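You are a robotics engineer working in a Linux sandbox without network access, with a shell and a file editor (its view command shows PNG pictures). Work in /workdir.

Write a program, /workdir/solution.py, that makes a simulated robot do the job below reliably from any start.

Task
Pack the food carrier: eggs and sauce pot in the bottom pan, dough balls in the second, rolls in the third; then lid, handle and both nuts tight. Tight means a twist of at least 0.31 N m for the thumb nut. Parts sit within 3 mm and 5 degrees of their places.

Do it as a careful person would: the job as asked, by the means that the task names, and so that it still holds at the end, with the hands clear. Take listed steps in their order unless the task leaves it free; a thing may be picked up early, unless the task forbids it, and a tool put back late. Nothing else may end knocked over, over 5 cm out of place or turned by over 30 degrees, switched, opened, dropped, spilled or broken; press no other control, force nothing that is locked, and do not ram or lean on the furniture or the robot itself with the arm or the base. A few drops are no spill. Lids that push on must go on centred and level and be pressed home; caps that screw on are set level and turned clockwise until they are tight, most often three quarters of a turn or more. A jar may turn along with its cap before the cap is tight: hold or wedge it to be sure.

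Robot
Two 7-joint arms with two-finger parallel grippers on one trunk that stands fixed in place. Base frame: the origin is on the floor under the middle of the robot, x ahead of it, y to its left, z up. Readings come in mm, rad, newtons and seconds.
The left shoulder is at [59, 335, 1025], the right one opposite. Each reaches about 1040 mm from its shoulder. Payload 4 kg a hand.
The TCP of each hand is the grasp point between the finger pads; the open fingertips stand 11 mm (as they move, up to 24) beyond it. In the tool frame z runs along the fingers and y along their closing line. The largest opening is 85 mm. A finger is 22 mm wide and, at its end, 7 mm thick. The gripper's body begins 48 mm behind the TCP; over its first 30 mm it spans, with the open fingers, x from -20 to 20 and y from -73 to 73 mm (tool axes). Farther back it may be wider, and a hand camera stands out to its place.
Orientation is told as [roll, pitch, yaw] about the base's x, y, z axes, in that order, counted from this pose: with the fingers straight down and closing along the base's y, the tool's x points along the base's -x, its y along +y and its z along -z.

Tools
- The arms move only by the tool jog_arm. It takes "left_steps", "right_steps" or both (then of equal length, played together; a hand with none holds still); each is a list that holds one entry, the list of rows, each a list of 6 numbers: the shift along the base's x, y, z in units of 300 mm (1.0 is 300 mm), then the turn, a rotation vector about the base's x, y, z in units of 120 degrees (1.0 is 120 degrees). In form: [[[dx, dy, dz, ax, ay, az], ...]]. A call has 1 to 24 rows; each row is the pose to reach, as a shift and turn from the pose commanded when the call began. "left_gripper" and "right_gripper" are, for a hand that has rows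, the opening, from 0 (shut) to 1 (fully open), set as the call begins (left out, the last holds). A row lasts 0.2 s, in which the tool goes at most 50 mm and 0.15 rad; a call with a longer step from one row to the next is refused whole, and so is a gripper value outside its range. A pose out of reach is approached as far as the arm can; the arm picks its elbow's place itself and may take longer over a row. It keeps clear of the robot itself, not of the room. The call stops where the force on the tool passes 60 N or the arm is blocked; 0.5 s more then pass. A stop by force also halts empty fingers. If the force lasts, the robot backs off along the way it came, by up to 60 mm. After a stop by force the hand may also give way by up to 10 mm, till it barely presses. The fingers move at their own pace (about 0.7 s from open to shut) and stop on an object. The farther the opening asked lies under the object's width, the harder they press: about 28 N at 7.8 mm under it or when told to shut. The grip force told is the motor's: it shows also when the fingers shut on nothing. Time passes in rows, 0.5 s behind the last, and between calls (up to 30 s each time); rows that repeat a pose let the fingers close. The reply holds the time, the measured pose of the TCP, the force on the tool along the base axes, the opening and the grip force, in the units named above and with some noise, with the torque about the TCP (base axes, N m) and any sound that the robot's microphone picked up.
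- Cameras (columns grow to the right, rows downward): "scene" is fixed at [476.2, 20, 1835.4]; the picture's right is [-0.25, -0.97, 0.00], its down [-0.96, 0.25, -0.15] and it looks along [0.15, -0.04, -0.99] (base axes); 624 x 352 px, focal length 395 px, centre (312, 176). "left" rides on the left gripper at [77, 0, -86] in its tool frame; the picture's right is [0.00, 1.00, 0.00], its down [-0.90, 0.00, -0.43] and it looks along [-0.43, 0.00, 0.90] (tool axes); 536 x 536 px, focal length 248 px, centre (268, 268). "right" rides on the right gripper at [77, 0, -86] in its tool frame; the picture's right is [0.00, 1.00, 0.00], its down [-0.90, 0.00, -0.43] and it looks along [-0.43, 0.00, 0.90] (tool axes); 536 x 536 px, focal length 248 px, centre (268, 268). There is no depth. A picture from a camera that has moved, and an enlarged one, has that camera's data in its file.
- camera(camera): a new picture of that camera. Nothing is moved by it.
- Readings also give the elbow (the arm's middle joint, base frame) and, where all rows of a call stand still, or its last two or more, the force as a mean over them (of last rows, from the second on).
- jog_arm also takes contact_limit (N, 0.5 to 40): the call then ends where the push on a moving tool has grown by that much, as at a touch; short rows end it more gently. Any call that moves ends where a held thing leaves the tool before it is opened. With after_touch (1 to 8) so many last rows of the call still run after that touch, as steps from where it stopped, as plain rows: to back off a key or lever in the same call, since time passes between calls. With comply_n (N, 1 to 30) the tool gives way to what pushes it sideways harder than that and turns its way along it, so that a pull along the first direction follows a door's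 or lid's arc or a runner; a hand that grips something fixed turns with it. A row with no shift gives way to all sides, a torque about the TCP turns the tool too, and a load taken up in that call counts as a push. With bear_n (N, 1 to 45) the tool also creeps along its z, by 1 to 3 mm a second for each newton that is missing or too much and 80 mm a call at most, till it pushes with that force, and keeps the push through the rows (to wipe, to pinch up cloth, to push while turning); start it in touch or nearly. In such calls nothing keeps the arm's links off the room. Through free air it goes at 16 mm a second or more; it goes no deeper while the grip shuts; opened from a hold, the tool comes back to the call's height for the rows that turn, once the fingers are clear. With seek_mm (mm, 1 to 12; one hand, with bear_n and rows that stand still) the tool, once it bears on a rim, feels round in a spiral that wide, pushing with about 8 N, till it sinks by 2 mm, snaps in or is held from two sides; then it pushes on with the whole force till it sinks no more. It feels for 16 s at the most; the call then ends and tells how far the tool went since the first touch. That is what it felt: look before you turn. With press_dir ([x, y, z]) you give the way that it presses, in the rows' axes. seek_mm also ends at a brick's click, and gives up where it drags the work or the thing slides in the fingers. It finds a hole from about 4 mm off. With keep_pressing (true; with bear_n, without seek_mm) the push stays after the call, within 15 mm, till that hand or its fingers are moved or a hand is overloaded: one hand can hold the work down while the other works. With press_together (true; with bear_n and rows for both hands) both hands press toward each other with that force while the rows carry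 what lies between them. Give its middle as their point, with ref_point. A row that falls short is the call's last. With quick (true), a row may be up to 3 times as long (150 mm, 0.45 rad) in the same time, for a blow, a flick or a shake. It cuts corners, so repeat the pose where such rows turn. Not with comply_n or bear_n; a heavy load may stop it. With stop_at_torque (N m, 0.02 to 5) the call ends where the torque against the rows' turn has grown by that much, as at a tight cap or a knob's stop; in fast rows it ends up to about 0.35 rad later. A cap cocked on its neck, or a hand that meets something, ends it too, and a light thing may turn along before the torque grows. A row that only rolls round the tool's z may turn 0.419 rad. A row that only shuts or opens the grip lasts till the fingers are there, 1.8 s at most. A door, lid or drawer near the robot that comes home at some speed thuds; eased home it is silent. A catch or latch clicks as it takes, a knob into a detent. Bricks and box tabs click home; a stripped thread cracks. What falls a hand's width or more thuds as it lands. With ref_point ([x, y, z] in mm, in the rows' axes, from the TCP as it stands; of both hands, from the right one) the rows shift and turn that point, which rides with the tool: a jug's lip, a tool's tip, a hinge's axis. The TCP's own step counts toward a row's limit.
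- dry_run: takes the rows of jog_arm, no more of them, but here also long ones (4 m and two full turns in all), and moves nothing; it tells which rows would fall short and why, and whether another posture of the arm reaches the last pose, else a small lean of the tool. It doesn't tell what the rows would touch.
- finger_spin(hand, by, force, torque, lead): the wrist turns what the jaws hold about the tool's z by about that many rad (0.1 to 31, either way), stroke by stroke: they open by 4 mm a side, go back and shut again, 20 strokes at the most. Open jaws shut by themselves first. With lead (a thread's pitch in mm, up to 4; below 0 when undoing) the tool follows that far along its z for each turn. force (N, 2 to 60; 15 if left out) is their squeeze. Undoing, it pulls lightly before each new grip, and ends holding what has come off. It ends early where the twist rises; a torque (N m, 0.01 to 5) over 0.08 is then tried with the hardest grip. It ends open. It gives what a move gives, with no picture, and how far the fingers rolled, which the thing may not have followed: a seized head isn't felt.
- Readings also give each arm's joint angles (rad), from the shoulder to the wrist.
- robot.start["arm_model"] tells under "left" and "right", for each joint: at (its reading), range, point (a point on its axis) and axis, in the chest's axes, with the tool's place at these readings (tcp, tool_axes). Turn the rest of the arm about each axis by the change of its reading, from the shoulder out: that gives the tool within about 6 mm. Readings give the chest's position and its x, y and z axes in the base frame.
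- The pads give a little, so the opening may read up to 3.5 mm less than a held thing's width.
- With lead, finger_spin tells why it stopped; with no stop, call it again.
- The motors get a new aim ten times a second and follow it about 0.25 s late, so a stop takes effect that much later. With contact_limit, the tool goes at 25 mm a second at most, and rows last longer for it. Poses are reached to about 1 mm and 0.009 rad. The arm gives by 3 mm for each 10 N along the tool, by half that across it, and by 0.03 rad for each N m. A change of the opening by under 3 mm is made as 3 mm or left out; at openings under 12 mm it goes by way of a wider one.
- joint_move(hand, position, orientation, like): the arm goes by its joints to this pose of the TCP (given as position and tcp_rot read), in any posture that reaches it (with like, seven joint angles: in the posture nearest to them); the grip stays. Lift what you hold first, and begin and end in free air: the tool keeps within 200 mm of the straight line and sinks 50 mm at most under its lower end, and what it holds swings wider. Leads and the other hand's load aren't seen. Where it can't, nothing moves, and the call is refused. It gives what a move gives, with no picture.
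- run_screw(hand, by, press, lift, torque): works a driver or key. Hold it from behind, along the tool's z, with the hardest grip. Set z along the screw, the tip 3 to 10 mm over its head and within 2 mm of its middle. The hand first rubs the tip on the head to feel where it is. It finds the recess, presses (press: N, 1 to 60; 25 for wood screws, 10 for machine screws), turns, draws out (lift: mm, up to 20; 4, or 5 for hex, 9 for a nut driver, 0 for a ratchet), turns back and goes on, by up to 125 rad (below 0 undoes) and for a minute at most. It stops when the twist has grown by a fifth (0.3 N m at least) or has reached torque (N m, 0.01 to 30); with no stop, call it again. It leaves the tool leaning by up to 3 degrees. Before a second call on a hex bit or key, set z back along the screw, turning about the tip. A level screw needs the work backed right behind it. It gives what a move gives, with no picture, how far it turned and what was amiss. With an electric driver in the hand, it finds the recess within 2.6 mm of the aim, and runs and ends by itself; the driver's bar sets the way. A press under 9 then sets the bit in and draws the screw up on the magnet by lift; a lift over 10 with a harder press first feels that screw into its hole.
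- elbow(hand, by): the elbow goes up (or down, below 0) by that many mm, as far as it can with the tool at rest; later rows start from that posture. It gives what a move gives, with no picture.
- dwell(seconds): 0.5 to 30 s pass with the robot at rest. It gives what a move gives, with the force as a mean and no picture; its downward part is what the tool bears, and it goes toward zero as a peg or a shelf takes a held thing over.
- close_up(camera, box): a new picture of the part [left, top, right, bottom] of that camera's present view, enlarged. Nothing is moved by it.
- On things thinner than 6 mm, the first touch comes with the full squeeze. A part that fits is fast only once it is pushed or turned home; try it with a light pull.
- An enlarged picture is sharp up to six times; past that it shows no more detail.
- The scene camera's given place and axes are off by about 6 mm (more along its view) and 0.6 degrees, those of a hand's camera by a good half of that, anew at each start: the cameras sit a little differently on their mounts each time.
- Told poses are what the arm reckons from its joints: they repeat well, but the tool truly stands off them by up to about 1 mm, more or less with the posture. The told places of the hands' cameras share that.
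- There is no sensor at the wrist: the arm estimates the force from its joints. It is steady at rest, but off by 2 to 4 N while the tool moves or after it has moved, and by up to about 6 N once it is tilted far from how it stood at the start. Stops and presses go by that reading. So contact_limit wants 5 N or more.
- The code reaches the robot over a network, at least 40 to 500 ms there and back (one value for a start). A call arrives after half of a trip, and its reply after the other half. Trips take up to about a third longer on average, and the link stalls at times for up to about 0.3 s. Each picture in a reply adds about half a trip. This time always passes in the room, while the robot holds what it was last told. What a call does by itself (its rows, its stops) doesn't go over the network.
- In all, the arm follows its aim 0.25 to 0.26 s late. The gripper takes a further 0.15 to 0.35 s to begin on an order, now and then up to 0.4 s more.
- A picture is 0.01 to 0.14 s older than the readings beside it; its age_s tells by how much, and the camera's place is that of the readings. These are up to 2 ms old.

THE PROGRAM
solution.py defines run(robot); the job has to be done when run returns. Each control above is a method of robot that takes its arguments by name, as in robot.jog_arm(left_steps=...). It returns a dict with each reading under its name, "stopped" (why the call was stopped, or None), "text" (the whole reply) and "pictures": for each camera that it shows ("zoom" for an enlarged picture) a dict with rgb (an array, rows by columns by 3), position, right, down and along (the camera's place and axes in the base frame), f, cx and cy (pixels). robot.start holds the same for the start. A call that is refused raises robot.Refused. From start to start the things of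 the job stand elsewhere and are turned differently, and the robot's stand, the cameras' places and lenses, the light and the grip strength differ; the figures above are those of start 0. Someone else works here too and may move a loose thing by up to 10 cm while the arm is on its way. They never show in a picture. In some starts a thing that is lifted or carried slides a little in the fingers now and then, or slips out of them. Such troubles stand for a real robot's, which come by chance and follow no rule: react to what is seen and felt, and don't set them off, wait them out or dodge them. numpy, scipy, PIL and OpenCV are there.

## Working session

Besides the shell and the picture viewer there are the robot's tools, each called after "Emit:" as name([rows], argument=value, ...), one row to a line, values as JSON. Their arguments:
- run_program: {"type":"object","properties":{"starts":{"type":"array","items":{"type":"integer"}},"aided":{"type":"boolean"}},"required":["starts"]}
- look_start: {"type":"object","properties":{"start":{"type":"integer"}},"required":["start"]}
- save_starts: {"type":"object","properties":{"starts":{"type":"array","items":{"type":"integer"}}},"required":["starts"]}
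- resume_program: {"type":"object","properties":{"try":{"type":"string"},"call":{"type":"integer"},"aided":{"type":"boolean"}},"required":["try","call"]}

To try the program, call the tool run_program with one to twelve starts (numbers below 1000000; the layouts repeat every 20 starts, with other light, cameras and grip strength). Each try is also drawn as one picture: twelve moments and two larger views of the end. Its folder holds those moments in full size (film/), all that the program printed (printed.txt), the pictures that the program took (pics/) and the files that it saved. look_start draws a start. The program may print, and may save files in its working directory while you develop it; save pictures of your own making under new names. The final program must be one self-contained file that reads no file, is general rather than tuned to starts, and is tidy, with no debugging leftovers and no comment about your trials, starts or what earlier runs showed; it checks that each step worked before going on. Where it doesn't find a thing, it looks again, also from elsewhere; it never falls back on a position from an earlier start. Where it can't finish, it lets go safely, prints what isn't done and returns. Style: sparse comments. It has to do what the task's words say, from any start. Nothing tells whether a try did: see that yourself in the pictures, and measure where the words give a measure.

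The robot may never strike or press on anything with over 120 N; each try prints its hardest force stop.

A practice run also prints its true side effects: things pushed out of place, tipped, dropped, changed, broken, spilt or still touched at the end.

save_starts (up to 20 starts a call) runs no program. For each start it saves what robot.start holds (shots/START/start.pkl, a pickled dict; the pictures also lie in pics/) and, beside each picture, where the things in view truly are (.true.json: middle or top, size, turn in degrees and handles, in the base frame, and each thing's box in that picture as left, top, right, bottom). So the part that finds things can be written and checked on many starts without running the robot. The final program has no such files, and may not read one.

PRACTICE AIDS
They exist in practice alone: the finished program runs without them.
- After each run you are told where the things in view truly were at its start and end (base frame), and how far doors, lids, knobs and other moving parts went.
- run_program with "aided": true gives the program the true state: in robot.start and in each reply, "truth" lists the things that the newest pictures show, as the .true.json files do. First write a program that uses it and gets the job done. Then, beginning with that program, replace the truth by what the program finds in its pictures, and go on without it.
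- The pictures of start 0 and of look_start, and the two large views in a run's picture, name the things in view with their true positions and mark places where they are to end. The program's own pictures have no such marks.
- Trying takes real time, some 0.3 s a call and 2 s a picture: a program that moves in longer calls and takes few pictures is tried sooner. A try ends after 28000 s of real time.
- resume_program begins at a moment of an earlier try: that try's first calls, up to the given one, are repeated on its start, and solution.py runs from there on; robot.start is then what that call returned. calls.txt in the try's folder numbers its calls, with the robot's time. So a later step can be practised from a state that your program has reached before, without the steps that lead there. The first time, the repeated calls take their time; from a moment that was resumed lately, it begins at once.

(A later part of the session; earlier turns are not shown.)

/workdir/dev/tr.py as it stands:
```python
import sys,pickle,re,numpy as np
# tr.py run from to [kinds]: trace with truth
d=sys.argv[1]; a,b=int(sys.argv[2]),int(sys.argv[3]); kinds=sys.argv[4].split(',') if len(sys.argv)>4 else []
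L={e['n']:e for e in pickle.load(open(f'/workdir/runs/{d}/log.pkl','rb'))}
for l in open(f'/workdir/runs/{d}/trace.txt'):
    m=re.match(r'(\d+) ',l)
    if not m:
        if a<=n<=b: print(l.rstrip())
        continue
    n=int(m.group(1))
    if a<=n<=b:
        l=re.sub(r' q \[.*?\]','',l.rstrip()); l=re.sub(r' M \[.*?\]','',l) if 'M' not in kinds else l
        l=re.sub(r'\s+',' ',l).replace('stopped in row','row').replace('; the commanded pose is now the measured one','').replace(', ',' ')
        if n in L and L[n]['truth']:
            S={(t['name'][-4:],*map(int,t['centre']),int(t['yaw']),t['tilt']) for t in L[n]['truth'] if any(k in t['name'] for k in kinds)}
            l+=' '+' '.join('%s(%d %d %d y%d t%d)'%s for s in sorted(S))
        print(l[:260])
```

```bash
cd /workdir; python3 dev/tr.py 027_start203 600 647 nut | cut -c1-190
```

```text
600 979.2 jog l tighten/_logged_stroke/stroke/swing 4 p [788.4 127.2 955.6] [ -0.1 30.2 125.8] F [-0.2 -3.0 2.8] gap 29.3 26.0
601 None close_up left tighten/_logged_stroke/stroke/see_nut/look  nut(794 -45 937 y-109 t0)  nut(794 121 937 y-85 t0)
602 982.8 jog r tighten/_logged_stroke/stroke/swing 11 p [784.7 -45.0 956.2] [ 0.1 29.8 178. ] F [0.3 -2.6 0.8] gap 28.3 25.3 STOP row 10 (right hand): the torque grew by the amount asked; t
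603 984.2 jog r tighten/_logged_stroke/stroke/swing 4 p [783.5 -42.1 956.5] [ 0.3 29.7 161.6] F [-2.0 -2.7 1.3] gap 30.0 26.2
604 None close_up right tighten/_logged_stroke/stroke/see_nut/look  nut(793 -45 937 y-110 t0)  nut(794 121 937 y-85 t0)
605 986.3 jog r tighten/_logged_stroke/stroke/take_nut/set_gap 1 p [783.8 -42.1 956.7] [ 0.2 29.7 161.3] F [-0.1 -2.6 1.1] gap 37.9 0.0
606 989.2 jog r tighten/_logged_stroke/stroke/take_nut 11 p [789.5 -53.1 955.2] [ 0.1 30.1 -123.9] F [-0.1 -1.4 -0.1] gap 37.9 0.0
607 990.6 jog r tighten/_logged_stroke/stroke/take_nut/set_gap 1 p [788.8 -52.8 955.5] [ -0.1 30.1 -124. ] F [-4.1 -1.6 0.9] gap 28.8 25.9
608 991.6 jog l tighten/_logged_stroke/stroke/take_nut/set_gap 1 p [788.3 127.3 955.7] [ -0.3 30.2 125.7] F [0.3 -1.5 2.7] gap 38.4 0.1
609 994.4 jog l tighten/_logged_stroke/stroke/take_nut 11 p [785.4 116.4 955.1] [ 0.2 29.9 -159.6] F [-0.6 0.2 0.6] gap 37.9 0.0
610 995.7 jog l tighten/_logged_stroke/stroke/take_nut/set_gap 1 p [784.7 117.3 956.1] [ 0.2 29.9 -159.5] F [0.3 1.6 1.5] gap 28.8 26.0
611 997.1 jog l tighten/_logged_stroke/stroke/swing 11 p [785.4 120.2 956.0] [ 0. 30.3 -176.5] F [0.1 0.7 3.2] gap 30.0 25.8 STOP row 3 (left hand): the torque grew by the amount asked; the 
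612 999.5 jog l tighten/_logged_stroke/stroke/swing 9 p [788.7 127.2 956.1] [ 0.1 30.4 125.7] F [-1.2 -3.1 2.5] gap 29.3 26.0
613 None close_up left tighten/_logged_stroke/stroke/see_nut/look  nut(794 -45 937 y-109 t0)  nut(794 121 937 y-85 t0)
614 1001.1 jog l tighten/_logged_stroke/take_nut/set_gap 1 p [789.0 127.7 956.2] [ 0. 30.4 125.6] F [0.1 -2.6 2.3] gap 38.4 0.0
615 1003.9 jog l tighten/_logged_stroke/take_nut 11 p [785.5 116.3 955.8] [ 0.4 29.8 -158.6] F [1.9 -1.0 1.4] gap 37.9 0.0
616 1005.2 jog l tighten/_logged_stroke/take_nut/set_gap 1 p [785.0 117.4 955.7] [ 0.2 29.8 -158.5] F [-1.6 -0.3 1.3] gap 28.8 25.8
617 1007.2 jog l tighten/_logged_stroke/swing 7 p [786.5 123.6 955.5] [ 0.3 30.1 157.1] F [-1.3 -2.1 2.0] gap 28.3 25.5
618 None close_up left tighten/_logged_stroke/see_nut/look  nut(794 -45 937 y-109 t0)  nut(794 121 937 y-86 t0)
619 1008.8 jog l tighten/_logged_stroke/take_nut/set_gap 1 p [786.6 123.7 955.5] [ 0.3 30. 156.4] F [-1.3 -2.2 0.3] gap 37.9 0.0
620 1011.6 jog l tighten/_logged_stroke/take_nut 11 p [787.3 126.2 955.6] [ -0.2 29.9 140.4] F [-0.5 -0.3 2.0] gap 37.9 0.0
621 1012.8 jog l tighten/_logged_stroke/take_nut/set_gap 1 p [786.9 125.8 955.8] [ -0.1 29.9 140.4] F [-0.6 -1.4 2.7] gap 30.0 25.6
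622 1014.2 jog r tighten/_logged_stroke/stroke/swing 11 p [787.9 -50.2 955.1] [ -0.1 30.6 -141.4] F [-0.2 -2.0 0.0] gap 29.3 25.4 STOP row 4 (right hand): the torque grew by the amount asked
623 1016.8 jog r tighten/_logged_stroke/stroke/swing 9 p [787.4 -43.6 954.6] [ -0.2 30.6 161.3] F [2.9 -1.2 0.5] gap 30.0 25.3
624 None close_up right tighten/_logged_stroke/stroke/see_nut/look  nut(794 -45 937 y-110 t0)  nut(794 121 937 y-86 t0)
625 1018.3 jog r tighten/_logged_stroke/stroke/take_nut/set_gap 1 p [787.1 -43.0 955.4] [ -0.3 30.6 161.2] F [-0.2 -1.5 0.4] gap 37.9 0.1
626 1021.2 jog r tighten/_logged_stroke/stroke/take_nut 11 p [789.1 -53.1 955.7] [ 0.5 29.9 -124.2] F [-1.3 -0.9 -0.1] gap 37.9 0.0
627 1022.4 jog r tighten/_logged_stroke/stroke/take_nut/set_gap 1 p [788.6 -52.8 955.6] [ 0.3 29.9 -124.3] F [-2.3 -0.3 -0.6] gap 28.8 26.0
628 1023.4 jog r tighten/_logged_stroke/take_nut/set_gap 1 p [789.4 -53.1 955.3] [ 0.3 29.9 -124.3] F [-1.4 -0.4 0.1] gap 37.9 0.0
629 1024.4 jog r tighten/_logged_stroke/take_nut 2 p [789.4 -53.0 955.7] [ 0.3 29.9 -124.3] F [-1.4 -0.4 0.1] gap 37.9 0.0
630 1025.7 jog r tighten/_logged_stroke/take_nut/set_gap 1 p [788.8 -52.7 955.9] [ -0.1 30.3 -124.5] F [-3.3 -1.1 1.2] gap 28.8 25.7
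631 1026.9 jog r tighten/_logged_stroke/swing 7 p [788.5 -50.7 955.4] [ 0.1 30.2 -136.2] F [-1.4 -0.9 -1.0] gap 28.3 25.7 STOP row 4 (right hand): the torque grew by the amount asked; the co
632 1028.1 jog r tighten/_logged_stroke/take_nut/set_gap 1 p [788.5 -50.7 955.5] [ 0.1 30.2 -136.2] F [-0.8 -1.2 -0.6] gap 37.7 0.1
633 1030.9 jog r tighten/_logged_stroke/take_nut 11 p [789.1 -53.8 956.3] [ 0.1 30. -124.5] F [-1.4 -0.6 -0.5] gap 37.7 0.1
634 1032.2 jog r tighten/_logged_stroke/take_nut/set_gap 1 p [788.5 -53.2 956.5] [ -0.1 30. -124. ] F [-4.4 -1.1 1.0] gap 28.8 26.1
635 1034.6 jog r tighten/_logged_stroke/swing 7 p [785.7 -47.2 956.2] [ -0.1 29.9 -169.5] F [0.5 -1.6 -0.5] gap 28.8 26.0
636 None close_up right tighten/_logged_stroke/see_nut/look  nut(794 -45 937 y-110 t0)  nut(794 121 937 y-86 t0)
637 1036.2 jog r tighten/_logged_stroke/take_nut/set_gap 1 p [785.7 -47.3 956.1] [ -0.1 29.9 -169.5] F [-0.8 -2.1 -0.4] gap 37.9 0.0
638 1039.0 jog r tighten/_logged_stroke/take_nut 11 p [789.1 -52.3 955.3] [ 0.1 30. -125.4] F [-1.4 -1.3 -0.4] gap 37.9 0.1
639 1040.2 jog r tighten/_logged_stroke/take_nut/set_gap 1 p [788.6 -52.5 956.0] [ 0.1 30. -125.5] F [-2.1 -0.5 -0.6] gap 28.8 25.6
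640 1041.4 jog l tighten/set_gap 1 p [786.9 125.8 955.9] [ -0.1 29.9 140.4] F [-0.9 -1.6 3.0] gap 37.9 0.1
641 1042.7 jog r tighten/set_gap 1 p [788.7 -52.7 956.0] [ 0.1 30. -125.5] F [-0.7 -1.0 -0.4] gap 37.9 0.1
642 1044.1 jog l tighten/back_off 4 p [767.5 142.3 999.6] [ -0.2 30. 140.4] F [1.2 -1.4 -1.5] gap 37.9 0.1
643 1045.5 jog r tighten/back_off 4 p [774.3 -72.6 999.6] [ 0.1 30.1 -125.5] F [-0.8 -1.7 0.0] gap 37.9 0.1
644 1046.3 jog l withdraw/free_hands/set_gap 1 p [767.2 142.0 998.9] [ -0.1 29.9 140.4] F [1.0 -1.8 -1.2] gap 37.9 0.1
645 1047.1 jog r withdraw/free_hands/set_gap 1 p [774.4 -72.6 998.8] [ 0.1 30. -125.5] F [-0.5 -1.5 -0.1] gap 37.9 0.0
646 1050.4 jog l withdraw/travel 9 p [539.9 267.8 1009.9] [ 0.1 25.7 179.9] F [0.2 -0.8 3.4] gap 84.7 0.0
647 1053.7 jog r withdraw/travel 10 p [539.5 -268.7 1010.0] [ -0.1 25.6 -179.8] F [0.0 -0.4 0.2] gap 85.2 0.0
```

```bash
cd /workdir && ls && ls dev dev/src && wc -l dev/src/* && cat dev/build.sh && cat dev/src/p6_job.py
```

```text
__pycache__
dev
pics
runs
shots
solution.py
start0
tmp
dev:
ba.py
base.py
base2.py
build.sh
calib.py
data.py
ed.py
gripmodel.py
kin.py
lint.py
mock.py
mont.py
off.py
par.sh
res.py
solution_023.py
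src
src_018
src_023
src_025
t_cam.py
t_carrier.py
t_find.py
t_held.py
t_holds.py
t_packed.py
t_plan.py
t_refit.py
t_refit2.py
t_rods.py
tr.py
x_soft.py
x_soft2.py
x_twist.py

dev/src:
d_log.py
p1_geometry.py
p2_parts.py
p3_camera.py
p4_vision.py
p5_hand.py
p6_job.py
t4_truth.py
   90 dev/src/d_log.py
  101 dev/src/p1_geometry.py
  124 dev/src/p2_parts.py
  141 dev/src/p3_camera.py
  412 dev/src/p4_vision.py
  184 dev/src/p5_hand.py
  657 dev/src/p6_job.py
   92 dev/src/t4_truth.py
 1801 total
#!/bin/bash
# usage: build.sh truth|dev|final
cd /workdir/dev/src
case $1 in
truth) cat p1_*.py p2_*.py p3_*.py t4_truth.py p5_*.py p6_*.py d_log.py;;
dev) cat p1_*.py p2_*.py p3_*.py p4_*.py p5_*.py p6_*.py d_log.py;;
final) cat p1_*.py p2_*.py p3_*.py p4_*.py p5_*.py p6_*.py;;
esac > /workdir/solution.py
python3 -m py_compile /workdir/solution.py && wc -l /workdir/solution.py
# ---------------------------------------------------------------- grips

KIT = {'carrier': 1, 'pan': 2, 'lid': 1, 'handle': 1, 'nut': 2, 'egg': 2, 'pot': 1, 'ball': 3, 'roll': 2}
MENU = [('pot', 'egg', 'egg'), ('ball', 'ball', 'ball'), ('roll', 'roll')]

# Turns that leave a thing the same to the fingers.
SYMMETRY = {'egg': 180, 'pot': 15, 'ball': 15, 'roll': 180, 'pan': 180, 'lid': 15, 'handle': 180, 'nut': 30}
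# The hand's heading to the food's length, width, height of the pinch, its place on the pads, drop.
PINCH = {'egg': (0, 42, 21, (3, 6), 4), 'pot': (0, 42, 29, (3, 7), 1),
         'ball': (0, 40, 19, (3, 6), 8), 'roll': (90, 62, 17, (1, 6), 10)}
STROKE = 75.0
TIGHT = 0.35
SPOTS = np.array([(x, y, 0) for x, y in product(range(-45, 46, 3), repeat=2) if np.hypot(x, y) < 47])
NEAR_MISSES = [(0, 0), *1.4 * way(np.array([0, 180, 60, 240, 120, 300]))[:, :2]]


def girth(kind):
    points = ring(1, 0, 24)
    points /= norm(points, 3 if kind == 'roll' else 2, axis=1)[:, None]
    return np.vstack([points, 0 * UP]) * FOOD[kind] + 20 * UP


def food_grip(kind, pitch):
    """A grip is the tool's pose in the frame of the thing."""
    yaw, width, height, (aside, deep), _ = PINCH[kind]
    axes = aim(yaw, pitch)
    return pose(height * UP + axes @ [aside, 0, deep - fingertip(width)], axes)


def pan_grip(angle, yaw, pitch):
    return pose(69 * way(angle) + 4 * way(yaw) + (PAN_HEIGHT + 4) * UP, aim(yaw, pitch))


def lid_grip(yaw, pitch):
    return pose(22 * UP, aim(yaw, pitch)) @ pose(-15 * UP)


def handle_grip(yaw, pitch, roll):
    return pose(63 * UP, aim(yaw, pitch, roll)) @ pose(-12 * UP)


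def nut_grip(yaw):
    return pose(7.5 * UP - 3 * way(yaw), aim(yaw, 30)) @ pose(-fingertip(29) * UP)


# ---------------------------------------------------------------- the job

class Job:
    def __init__(self, robot):
        self.hands = [Hand(robot, side) for side in ('left', 'right')]
        self.things = []
        self.todo = ['eggs and sauce pot', 'second pan', 'dough balls', 'third pan', 'rolls', 'lid', 'handle', 'nuts']

    # ------------------------------------------------------------ what is where

    def all(self, kind, packed=None):
        return [t for t in self.things if t.kind == kind and packed in (None, t.packed)]

    @property
    def carrier(self):
        return self.all('carrier')[0]

    @property
    def tier(self):
        return len(self.all('pan', packed=True))

    @property
    def stage(self):
        return sum(len(self.all(kind, packed=True)) for kind in ('pan', 'lid', 'handle'))

    @property
    def level(self):
        return self.carrier.place[2]

    def on_carrier(self, x=0.0, y=0.0, z=0.0, yaw=0.0):
        return self.carrier.pose @ upright((x, y, z), yaw)

    def carrier_is_at(self, T):
        """Takes a new pose of the carrier, and with it of all that is packed."""
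        change = T @ inv(self.carrier.pose)
        for thing in self.things:
            thing.pose = change @ thing.pose if thing.packed else at_height(thing.pose, T[2, 3])

    def see_carrier(self, view, afresh=False):
        self.carrier_is_at(find_carrier(view, self.carrier, self.stage, afresh))

    def note(self, *views):
        """Brings the loose things up to date with pictures."""
        for thing in self.things:
            plain = [v for v in views if not (thing.packed or thing.lost) and in_plain_view(v, thing, self.things)]
            if plain:
                T = refit(thing, min(plain, key=lambda v: norm(v.place - thing.place)))
                thing.pose, thing.lost = (thing.pose, True) if T is None else (T, False)
        for new in find_things(views, self.missing(), self.level, [t for t in self.things if not t.lost]):
            lost = [t for t in self.all(new.kind) if t.lost]
            if lost:
                thing = min(lost, key=lambda t: norm(t.place - new.place))
                thing.pose, thing.lost = new.pose, False
            elif new.kind in self.missing():
                self.things.append(new)

    def missing(self):
        return [kind for kind in KIT if sum(not t.lost for t in self.all(kind)) < KIT[kind]]

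    def note_carrier(self, views):
        """Finds the carrier for the first time, and by it the board's height and colour."""
        T = spot_carrier(views, 0, range(660, 780, 15))
        if T is not None:
            self.things.append(Thing('carrier', T))
            self.carrier.packed = True
            for hand, view in zip(self.hands, views):
                hand.tint = view.tint = board_tint(view, self.carrier)

    def survey(self):
        """Looks over the table, from further places while a part is missing."""
        for x, y in ((0, 0), (40, -130), (90, 60), (-70, 0), (20, 130)):
            for hand in self.hands:
                self.travel(hand, shifted(hand.station, (x, y * np.sign(hand.shoulder[1]), 0)), 85)
            views = [hand.look() for hand in self.hands]
            if not self.things:
                self.note_carrier(views)
            if self.things:
                self.note(*views)
            if not self.missing():
                break
        if not self.things:
            raise Trouble('the carrier is not to be seen')

    def nearest_hand(self, place):
        return min(self.hands, key=lambda hand: norm(hand.shoulder - place))

    # ------------------------------------------------------------ getting about

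    def room(self, hand, poses, gap=None, but=None):
        """How far the hand and its load stay from everything else at these poses."""
        others = [t for t in self.things if t is not hand.load and t is not but]
        return clearance(carried(np.asarray(poses), hand.points(gap)), others)

    def travel(self, hand, goal, gap=None):
        """Goes up, across and down by the shortest clear way."""
        if apart(hand.pose, goal) < 8:
            return hand.move(goal, gap=gap, rest=1)
        widest = max(hand.gap, gap or 0)
        front = np.zeros(3)
        if self.all('carrier'):
            front = self.carrier.pose[:3, 1] * -150 * np.sign(self.carrier.pose[0, 1])
        routes = []
        for z in np.arange(min(hand.place[2], goal[2, 3]), 1110, 25):
            a, b = (at_height(T, max(z, T[2, 3])) for T in (hand.pose, goal))
            for via in ([], [shifted(a, front)], [shifted(b, front)], [shifted(a, front), shifted(b, front)]):
                route = [hand.pose, a, *via, b, goal]
                routes.append((sum(norm(p[:3, 3] - q[:3, 3]) for p, q in zip(route, route[1:])), route))
        best, chosen = min(1.0, self.room(hand, [hand.pose], widest)[0] - 0.5), None
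        for _, route in sorted(routes, key=lambda r: r[0]):
            poses = np.array(route[1:2] + divided(route[1:-1], 12))
            spare = hand.spare_reach(poses[norm(poses[:, :3, 3] - hand.place, axis=1) > 20]).min(initial=0)
            room = min(self.room(hand, poses, widest).min(), spare + 19) if spare > -19 else best
            if room > best:
                best, chosen = room, route
            if room > 12:
                break
        if chosen is None:
            raise Trouble(f'no clear way for the {hand.side} hand')
        if hand.load:
            chosen = self.kept_low(hand, chosen)
        hand.move(*chosen[1:], gap=gap, step=30 if hand.load else 45, rest=1)

    def kept_low(self, hand, route):
        """The route, with the load just above the loose things till it has to rise."""
        _, first, second, *rest = route
        poses = np.array([first] + divided([first, second], 12))
        tops = [t.place[2] + t.height for t in self.things if not t.packed and t is not hand.load
                and norm(poses[:, :2, 3] - t.place[:2], axis=1).min() < 250]
        lowest = carried(first, hand.points())[:, 2].min()
        drop = np.clip(lowest - max(tops, default=0) - 13, 0, first[2, 3] - hand.place[2])
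        clear = np.cumprod([(self.room(hand, shifted(poses, -k * drop * UP)) > (25 if k < 1 else 12))
                            for k in (0.2, 0.4, 0.6, 0.8, 1)], 1).all(0)
        if drop < 20 or clear.sum() < 4:
            return route
        last = poses[clear.sum() - 2]
        return [hand.pose, shifted(first, -drop * UP), shifted(last, -drop * UP), last, second, *rest]

    def view_from_above(self, hand, place, height, back=30):
        """Brings the camera about that high over a place."""
        options = []
        for up, more, turn in product((0, 30, 60, 100, 150), range(0, 200, 20), (0, -20, 20)):
            yaw = np.clip(hand.bearing(place), 130, 230) + turn
            camera = place + (height + up) * UP + (back + more) * way(yaw)
            axes = aim(yaw, LOOKING_DOWN)
            options.append((up + more + abs(turn), pose(camera - axes @ CAMERA[:3, 3], axes)))
        for _, T in sorted(options, key=lambda o: o[0]):
            if hand.spare_reach(T) > 3 and self.room(hand, [T])[0] > 13:
                return self.travel(hand, T)
        raise Trouble('no place to look from')

    def make_way(self, hand):
        for other in self.hands:
            if other is not hand and norm(other.place - other.station[:3, 3]) > 10:
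                self.travel(other, other.station)

    # ------------------------------------------------------------ picking up

    def choose_grip(self, hand, thing, plans):
        """The first plan (goal, grip) that also suits the thing where it lies."""
        gap = GAPS[thing.kind][0]
        options = []
        for rank, (goal, grip) in enumerate(plans):
            poses = np.array([thing.pose @ upright((0, 0, 0), turn) @ grip
                              for turn in range(0, 360, SYMMETRY[thing.kind])])
            poses = poses[hand.reaches(poses) & hand.reaches(shifted(poses, 60 * UP))]
            if len(poses):
                off = abs(wrap(heading(poses[:, :3, 1].T) - 90 - hand.bearing(thing.place)))
                room = self.room(hand, poses, gap, but=thing)
                options += zip(np.minimum(room, 7) - 0.01 * off - 0.15 * rank, room, poses, repeat(goal), repeat(grip))
        options = [o for o in options if o[1] > 0]
        if not options:
            raise Trouble(f'no way to take the {thing.kind}')
        return max(options, key=lambda o: o[0])[2:]

    def pick(self, hand, thing, plans):
        """Takes the thing, looking at it again on the way down. Returns the goal that goes with the grip."""
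        wide = GAPS[thing.kind][0]
        for _ in range(6):
            if thing.lost:
                self.view_from_above(hand, thing.place, 330)
                self.note(hand.look())
            if thing.lost:
                raise Trouble(f'the {thing.kind} is gone')
            T = self.choose_grip(hand, thing, plans)[0]
            lowest = carried(T, hand_points(wide))[:, 2].min()
            self.travel(hand, shifted(T, max(self.level + 85 - lowest, 45) * UP), wide)
            was = thing.place
            self.note(hand.look())
            if thing.lost or norm(thing.place - was) > 12:
                continue
            T, goal, grip = self.choose_grip(hand, thing, plans)
            self.travel(hand, shifted(T, (thing.place[2] + thing.height + 8 - lowest) * UP))
            again = refit(thing, hand.look())
            if again is None:
                thing.lost = True
                continue
            T = again @ inv(thing.pose) @ T
            thing.pose = again
            hand.move(at_height(T, hand.place[2]))
            if hand.lower(hand.place[2] - T[2, 3], limit=5):
                if hand.take(thing.kind):
                    hand.load, hand.grip = thing, grip
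                    hand.rise(30, step=10)
                    return goal
                hand.set_gap(wide)
            hand.rise(60)
        raise Trouble(f'could not take the {thing.kind}')

    def let_go(self, hand, packed=True):
        thing, hand.load = hand.load, None
        thing.pose, thing.packed = hand.held, packed
        hand.set_gap(GAPS[thing.kind][2])
        return thing

    def next_loose(self, kind):
        if not any(not t.lost for t in self.all(kind, packed=False)):
            self.survey()
        loose = [t for t in self.all(kind, packed=False) if not t.lost]
        if not loose:
            raise Trouble(f'no {kind} to be seen')
        return min(loose, key=lambda t: norm(t.place - self.carrier.place))

    # ------------------------------------------------------------ food

    def look_into_pan(self, hand):
        """Finds the carrier again, and the food in its top pan."""
        floor, found = floor_height(self.tier), []
        for viewer in sorted(self.hands, key=lambda other: other is not hand):
            self.make_way(viewer)
            self.view_from_above(viewer, self.on_carrier(z=floor)[:3, 3], 230)
            self.see_carrier(viewer.look())
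            view = viewer.look(self.on_carrier(z=floor + 30)[:3, 3], 2)
            found = max(find_packed_food(view, self.on_carrier(z=floor), MENU[self.tier]), found, key=len)
            if len(found) >= len(self.packed_food()):
                break
        self.make_way(hand)
        for kind in set(MENU[self.tier]):
            here = [f for f in found if f.kind == kind]
            for thing in sorted(self.all(kind), key=lambda t: (not t.packed, not t.lost)):
                if here:
                    thing.pose, thing.packed, thing.lost = here.pop().pose, True, False
                elif thing.packed:
                    thing.packed, thing.lost = False, True

    def room_in_pan(self, points, but=None):
        """How far each set of points stays from the top pan's wall and from what is packed."""
        floor = self.on_carrier(z=floor_height(self.tier))[:3, 3]
        packed = [t for t in self.things if t.packed and t is not but and t.place[2] + t.height > floor[2] + 10]
        to_wall = np.where(points[..., 2] < self.level + rim_height(self.tier),
                           68 - norm((points - floor)[..., :2], axis=-1), 99)
< truncated lines 368-408 >
...         won = np.minimum(room, food.distance(spots - far)[:, 0]).max()
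            for turn, pitch in product((0, -15, 15, -30, 30), (24, 28, 32, 36)) if norm(far) > 6 else ():
                T = pose(food.place + 19 * UP, aim(hand.bearing(food.place) + turn, pitch)) @ pose(-fingertip(0) * UP)
                touch = steps[np.argmax(food.distance(carried(T, points) - steps[:, None]).min(1) > 0)]
                path = np.array([shifted(T, s - touch) for s in line(-5 * way(angle), far, 8)])
                if (self.room_in_pan(carried(path, points), but=food).min() > 2
                        and hand.reaches(shifted(path, 50 * UP)).all()):
                    askew = abs(wrap(angle - hand.bearing(food.place) - turn, 180))
                    yield won - 0.02 * (abs(turn) + pitch + askew), path[0], path[-1]

    def make_room(self, hand):
        options = [push for food in self.packed_food() for push in self.pushes(hand, food)]
        if not options:
            return
        _, start, end = max(options, key=lambda o: o[0])
        self.travel(hand, shifted(start, 50 * UP), 0)
        if hand.lower(50, limit=5):
            hand.follow([end], step=3, contact_limit=5)
        hand.rise(start[2, 3] + 50 - hand.place[2], step=10)
        hand.set_gap(60)
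        self.look_into_pan(hand)

    def pack(self, kind, count):
        if any(t.lost for t in self.all(kind)):
            self.look_into_pan(self.nearest_hand(self.carrier.place))
        if len(self.all(kind, packed=True)) >= count:
            return
        food = self.next_loose(kind)
        hand = self.nearest_hand(food.place)
        self.make_way(hand)
        for least in (2.5, 2, 0, -2):
            plans = self.food_plans(hand, kind, least)
            if plans:
                break
            self.make_room(hand)
        else:
            raise Trouble(f'no room for the {kind}')
        goal = inv(self.carrier.pose) @ self.pick(hand, food, plans)
        above = at_height(goal, rim_height(self.tier) + 14)
        self.travel(hand, self.carrier.pose @ above @ hand.grip)
        self.see_carrier(hand.look().without(carried(hand.held, food.hull())))
        self.travel(hand, self.carrier.pose @ above @ hand.grip)
        hand.lower(above[2, 3] - goal[2, 3], limit=5)
        if hand.held[2, 3] > self.level + goal[2, 3] + 8:
            hand.rise(self.level + above[2, 3] - hand.held[2, 3], step=10)
            raise Trouble(f'the {kind} did not go into the pan')
        self.let_go(hand)
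        hand.rise(above[2, 3] - goal[2, 3], step=10)
        self.look_into_pan(hand)
        if len(self.all(kind, packed=True)) < count:
            raise Trouble(f'the {kind} is not in the pan')

    # ------------------------------------------------------------ pans, lid and handle

    def measure_carrier(self, hand):
        self.make_way(hand)
        for again, (height, back) in enumerate([(140, 20), (170, 60), (120, 90)]):
            self.view_from_above(hand, self.on_carrier(z=ROD_TIP)[:3, 3], height, back)
            self.see_carrier(hand.look(), afresh=again > 1)
            T = find_rods([hand.look(self.on_carrier(x, 0, ROD_TIP)[:3, 3], 4) for x in (-ROD, ROD)], self.carrier)
            if T is not None:
                return self.carrier_is_at(T)
        raise Trouble('the rod tips are not to be seen')

    def usable(self, hand, seat, grips, kind, hover):
        """The plans whose grips the arm reaches from the hover down to the seat."""
        goal, above = self.on_carrier(z=seat), self.on_carrier(z=hover)
        points = hand_points(GAPS[kind][2])
        return [(goal, g) for g in grips if hand.reaches(goal @ g) and hand.reaches(above @ g)
                and clearance(carried(goal @ g, points), [self.carrier]) > 5]

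    def line_up(self, hand, target):
        """Brings the load to a pose, measuring how it sits in the fingers."""
        for _ in range(3):
            hand.see_load()
            hand.settle(target @ hand.grip)
            before = hand.grip
            hand.see_load()
            d = difference(hand.pose @ inv(before), hand.held)
            if norm(d[:2]) < 0.5 and norm(d[3:]) < 0.01:
                break

    def sink_to(self, hand, seat, step):
        """Lowers the load till it bears. Returns whether it then sits on its seat."""
        hand.lower(hand.held[2, 3] - self.level - seat + 4, limit=8, step=step)
        hand.see_load()
        off = difference(self.on_carrier(z=seat), hand.held)
        return off[2] < 2.5 and norm(off[3:5]) < np.radians(3)

    def thread_on(self, hand, seat):
        """Slides the load down both rods to its seat."""
        kind = hand.load.kind
        hover = ROD_TIP - HOLE_TOP[kind] + 13
        self.travel(hand, self.on_carrier(z=hover + 8) @ hand.grip)
        for x, y, turn in ((0, 0, 0), (0, 0, 0.8), (0, 0, -0.8), (0, 1.4, 0), (0, -1.4, 0), (1.4, 0, 0), (-1.4, 0, 0)):
            self.line_up(hand, self.on_carrier(x, y, hover, turn))
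            before = hand.grip
            if hand.lower(20, limit=5, step=2):
                hand.see_load()
                if norm(difference(before, hand.grip)[3:]) < 0.03 and self.sink_to(hand, seat, 6):
                    return
            hand.move(self.on_carrier(x, y, hover + 4, turn) @ hand.grip, step=8)
        raise Trouble(f'the {kind} does not go down the rods')

    def leave_seated(self, hand, seat):
        thing = self.let_go(hand)
        thing.pose = self.on_carrier(z=seat)
        hand.rise(35, step=10)

    def check_seat(self, kind, seat):
        hand = min(self.hands, key=lambda hand: norm(hand.place - self.carrier.place))
        self.view_from_above(hand, self.on_carrier(z=seat + self.all(kind)[0].height)[:3, 3], 170)
        view = hand.look()
        self.see_carrier(view)
        if not is_seated(view, kind, self.on_carrier(z=seat)):
            raise Trouble(f'the {kind} is not seen on its seat')

    def stack_pan(self, tier):
        seat = rim_height(tier) - PAN_HEIGHT
        if self.tier < tier:
            pan = self.next_loose('pan')
            hand = self.nearest_hand(pan.place)
            self.measure_carrier(hand)
            bearing = hand.bearing(self.carrier.place) - self.carrier.yaw
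            grips = [pan_grip(bearing + side * off, bearing + side * (off - 90), pitch)
                     for pitch, off, side in product((26, 32), (47, 57, 37, 27, 67), (1, -1))]
            self.pick(hand, pan, self.usable(hand, seat, grips, 'pan', ROD_TIP - EAR_TOP + 20))
            self.thread_on(hand, seat)
            self.leave_seated(hand, seat)
        self.check_seat('pan', seat)

    def put_lid(self):
        if self.all('lid', packed=True):
            return self.check_seat('lid', LID_SEAT)
        lid = self.next_loose('lid')
        hand = self.nearest_hand(lid.place)
        self.measure_carrier(hand)
        bearing = hand.bearing(self.carrier.place) - self.carrier.yaw
        grips = [lid_grip(bearing + turn, pitch) for pitch, turn in product((28, 33), (0, -15, 15))]
        self.pick(hand, lid, self.usable(hand, LID_SEAT, grips, 'lid', LID_SEAT + 30))
        self.travel(hand, self.on_carrier(z=LID_SEAT + 25) @ hand.grip)
        for x, y in NEAR_MISSES:
            self.line_up(hand, self.on_carrier(x, y, LID_SEAT + 11))
            if self.sink_to(hand, LID_SEAT, 2):
                self.leave_seated(hand, LID_SEAT)
                return self.check_seat('lid', LID_SEAT)
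            hand.rise(12, step=6)
        raise Trouble('the lid does not go into the pan')

    def put_handle(self):
        if not self.all('handle', packed=True):
            handle = self.next_loose('handle')
            hand = self.nearest_hand(handle.place)
            self.measure_carrier(hand)
            grips = [handle_grip(yaw, pitch, roll) for pitch, roll, yaw in product((6, 12), (-25, 25), (0, 180))]
            self.pick(hand, handle, self.usable(hand, HANDLE_SEAT, grips, 'handle', ROD_TIP - BAR_TOP + 20))
            self.thread_on(hand, HANDLE_SEAT)
            self.leave_seated(hand, HANDLE_SEAT)
        self.check_seat('handle', HANDLE_SEAT)

    # ------------------------------------------------------------ nuts

    def rod_of(self, hand):
        return ROD * np.sign(self.carrier.pose[1, 0] * hand.shoulder[1])

    def nut_of(self, hand):
        rod = self.on_carrier(self.rod_of(hand))[:3, 3]
        return next((t for t in self.all('nut', packed=True) if norm((t.place - rod)[:2]) < 30), None)

    def start_nut(self, hand):
        """Fetches a nut and sets it on this hand's rod."""
        if self.nut_of(hand):
            return
        self.measure_carrier(hand)
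        tip = self.on_carrier(self.rod_of(hand), 0, ROD_TIP)[:3, 3]
        nut = min([self.next_loose('nut')] + [t for t in self.all('nut', packed=False) if not t.lost],
                  key=lambda t: norm(t.place - hand.shoulder))
        yaw = hand.bearing(tip)
        self.pick(hand, nut, [(upright(tip, yaw), nut_grip(0))])
        self.travel(hand, upright(tip + 20 * UP, yaw) @ hand.grip)
        for x, y in NEAR_MISSES:
            self.line_up(hand, upright(tip + (x, y, 5), yaw))
            hand.lower(5 + NUT_HEIGHT + 3, limit=5, step=2)
            if hand.held[2, 3] < tip[2] - 10:
                self.let_go(hand)
                return hand.back_off(50)
            hand.rise(8, step=4)
        raise Trouble('the nut does not go on its rod')

    def nut_hold(self, hand, nut, lead):
        """The grip on two flats of the nut whose heading is nearest to lead past the shoulder's."""
        yaw = hand.bearing(nut.place) + lead
        return upright(nut.place, yaw + wrap(nut.yaw - yaw, 30)) @ nut_grip(0)

    def see_nut(self, hand):
        """Measures this hand's nut. Returns how far its flats have turned, within 15 degrees."""
        nut = self.nut_of(hand)
        seen = fit_nut(hand.look(nut.place + NUT_HEIGHT * UP, 3), nut.pose, (3, 3, 1, 0, 0, 10))
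        turned = wrap(heading(seen[:3, 0]) - nut.yaw, 30)
        nut.pose = upright((*seen[:2, 3], nut.place[2]), nut.yaw + turned)
        return turned

    def reach_for_nut(self, hand, lead):
        nut = self.nut_of(hand)
        self.travel(hand, self.nut_hold(hand, nut, lead) @ pose(-45 * UP), GAPS['nut'][2])
        self.see_nut(hand)
        T = self.nut_hold(hand, nut, lead)
        hand.move(T @ pose(-40 * UP))
        if not hand.follow([T], step=5, contact_limit=6):
            raise Trouble('the fingers landed on the nut')
        self.take_nut(hand, lead)

    def take_nut(self, hand, lead):
        nut = self.nut_of(hand)
        hand.set_gap(GAPS['nut'][2])
        T = self.nut_hold(hand, nut, lead)
        turn = wrap(heading(T[:3, 1]) - heading(hand.pose[:3, 1]))
        start = shifted(hand.pose, -nut.place)
        hand.move(*[upright(nut.place, turn * k / 10) @ start for k in range(1, 10) if abs(turn) > 8], T, rest=1)
        hand.set_gap(0)
        if not 25 < hand.gap < 33:
            raise Trouble('the fingers missed the nut')

    def stroke(self, hand):
        """Turns the nut on, and ends holding it from this hand's side.
        Returns whether the nut stayed put, and whether the twist rose to that of a tight nut."""
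        nut = self.nut_of(hand)
        if hand.side == 'left':
            self.take_nut(hand, STROKE / 2)
        sink = np.clip(nut.place[2] - self.level - NUT_SEAT, 0, PITCH * STROKE / 360)
        undone = hand.swing(nut.place, -STROKE, sink, stop_at_torque=TIGHT)
        if undone:
            hand.swing(nut.place, undone)
        stuck = abs(self.see_nut(hand)) < 4
        nut.pose = shifted(nut.pose, -sink * (not stuck) * UP)
        if hand.side == 'right':
            self.take_nut(hand, STROKE / 2)
        return stuck, bool(undone)

    def tighten(self):
        """The hands turn their nuts in turn, so that one of them always holds the carrier still."""
        leads = dict(zip(self.hands, (-STROKE / 2, STROKE / 2)))
        for hand in self.hands:
            self.reach_for_nut(hand, leads[hand])
        stuck, felt = dict.fromkeys(self.hands, 0), dict.fromkeys(self.hands, False)
        for hand in self.hands * 40:
            if stuck[hand] < (2 if felt[hand] else 5):
                stayed, rose = self.stroke(hand)
                stuck[hand], felt[hand] = (stuck[hand] + 1, felt[hand] or rose) if stayed else (0, False)
        for hand in self.hands:
            hand.set_gap(GAPS['nut'][2])
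        for hand in self.hands:
            hand.back_off(50)
        if min(stuck.values()) < 2 or not all(felt.values()):
            raise Trouble('a nut does not come tight')
        if max(self.nut_of(hand).place[2] for hand in self.hands) > self.level + NUT_SEAT + 2.5:
            raise Trouble('a nut binds above its seat')

    # ------------------------------------------------------------ the whole

    def put_down(self, hand):
        """Sets the load back where it was taken."""
        self.travel(hand, shifted(hand.load.pose @ hand.grip, 40 * UP))
        hand.lower(42, limit=5)
        self.let_go(hand, packed=False)
        hand.rise(60)

    def free_hands(self):
        for hand in self.hands:
            hand.set_gap(hand.asked)
            if hand.load and hand.holds():
                self.put_down(hand)
            elif hand.load:
                hand.load.lost, hand.load = True, None
            elif hand.asked < 20:
                hand.set_gap(hand.gap + 10)

    def attempt(self, step, *args):
        for tries_left in range(3, -1, -1):
            try:
                return step(*args)
            except Trouble as trouble:
                if not tries_left:
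                    raise
                print(f'{self.todo[0]}: {trouble}; trying again')
            self.free_hands()
            self.survey()

    def work(self):
        for hand in self.hands:
            hand.unfold()
        self.survey()
        self.attempt(self.measure_carrier, self.nearest_hand(self.next_loose('pot').place))
        for tier, foods in enumerate(MENU):
            if tier:
                self.attempt(self.stack_pan, tier)
                self.todo.pop(0)
            for i, kind in enumerate(foods):
                self.attempt(self.pack, kind, foods[:i + 1].count(kind))
            self.todo.pop(0)
        for step in (self.put_lid, self.put_handle):
            self.attempt(step)
            self.todo.pop(0)
        for hand in self.hands:
            self.attempt(self.start_nut, hand)
        self.attempt(self.tighten)
        self.todo.pop(0)

    def withdraw(self):
        self.free_hands()
        for hand in self.hands:
            self.travel(hand, hand.station, 85)


def run(robot):
    job = Job(robot)
    for part in (job.work, job.withdraw):
        try:
            part()
        except (Trouble, robot.Refused) as trouble:
            print(f'Stopped: {trouble}')
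    print('Not done: ' + ', '.join(job.todo) if job.todo else 'The carrier is packed.')
```

```bash
cd /workdir && sed -n 300,352p dev/src/p6_job.py
```

```text
    def food_plans(self, hand, kind, least):
        """Places in the top pan with room for the food and the fingers, the best first."""
        turn, *_, drop = PINCH[kind]
        count = len(self.packed_food())
        middle = self.on_carrier(z=floor_height(self.tier))[:3, 3]
        above = (self.level + rim_height(self.tier) + 8 - middle[2] - drop) * UP
        bearing = hand.bearing(middle)
        wish = way(bearing + (0, -107, 93)[count] * np.sign(bearing - 180))
        enough = 3 if count < len(MENU[self.tier]) - 1 else 20
        points = hand_points(GAPS[kind][2])
        points = points[points[:, 2] > -180]
        plans = []
        for yaw in bearing + np.arange(-50, 51, 10):
            goals = shifted(np.tile(upright(middle + drop * UP, yaw - turn), (len(SPOTS), 1, 1)), SPOTS)
            for_food = self.room_in_pan(carried(goals, girth(kind) - drop * UP))
            for pitch in (18, 22, 26, 30):
                grip = food_grip(kind, pitch)
                ok = (for_food > least) & hand.reaches(shifted(goals @ grip, above))
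                if ok.any():
                    room = np.minimum(self.room_in_pan(carried(goals[ok] @ grip, points)), for_food[ok])
                    score = np.minimum(room, enough) + 0.1 * SPOTS[ok] @ wish - 0.01 * pitch - 99 * (room < least)
                    plans.append((score.max(), goals[ok][score.argmax()], grip))
        plans = sorted([p for p in plans if p[0] > -50], key=lambda p: -p[0])
        return [p[1:] for p in plans if p[0] > plans[0][0] - 2.5][:10]

    def pushes(self, hand, food):
        """Ways to push food aside with the shut fingers: the room won, where they begin and end."""
        points = hand_points(0)
        points = points[points[:, 2] > -100]
        spots = (SPOTS + self.on_carrier(z=floor_height(self.tier) + 20)[:3, 3])[:, None]
        room = self.room_in_pan(spots, but=food)
        for angle in range(0, 360, 15):
            steps = np.arange(0, 80, 2.0)[:, None] * way(angle)
            free = self.room_in_pan(carried(food.pose, girth(food.kind)) + steps[:, None], but=food)
            far = steps[max(np.argmax(free < min(free[0], 5) - 0.5) - 1, 0)]
            won = np.minimum(room, food.distance(spots - far)[:, 0]).max()
            for turn, pitch in product((0, -15, 15, -30, 30), (24, 28, 32, 36)) if norm(far) > 6 else ():
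                T = pose(food.place + 19 * UP, aim(hand.bearing(food.place) + turn, pitch)) @ pose(-fingertip(0) * UP)
                touch = steps[np.argmax(food.distance(carried(T, points) - steps[:, None]).min(1) > 0)]
                path = np.array([shifted(T, s - touch) for s in line(-5 * way(angle), far, 8)])
                if (self.room_in_pan(carried(path, points), but=food).min() > 2
                        and hand.reaches(shifted(path, 50 * UP)).all()):
                    askew = abs(wrap(angle - hand.bearing(food.place) - turn, 180))
                    yield won - 0.02 * (abs(turn) + pitch + askew), path[0], path[-1]

    def make_room(self, hand):
        options = [push for food in self.packed_food() for push in self.pushes(hand, food)]
        if not options:
            return
        _, start, end = max(options, key=lambda o: o[0])
        self.travel(hand, shifted(start, 50 * UP), 0)
        if hand.lower(50, limit=5):
```

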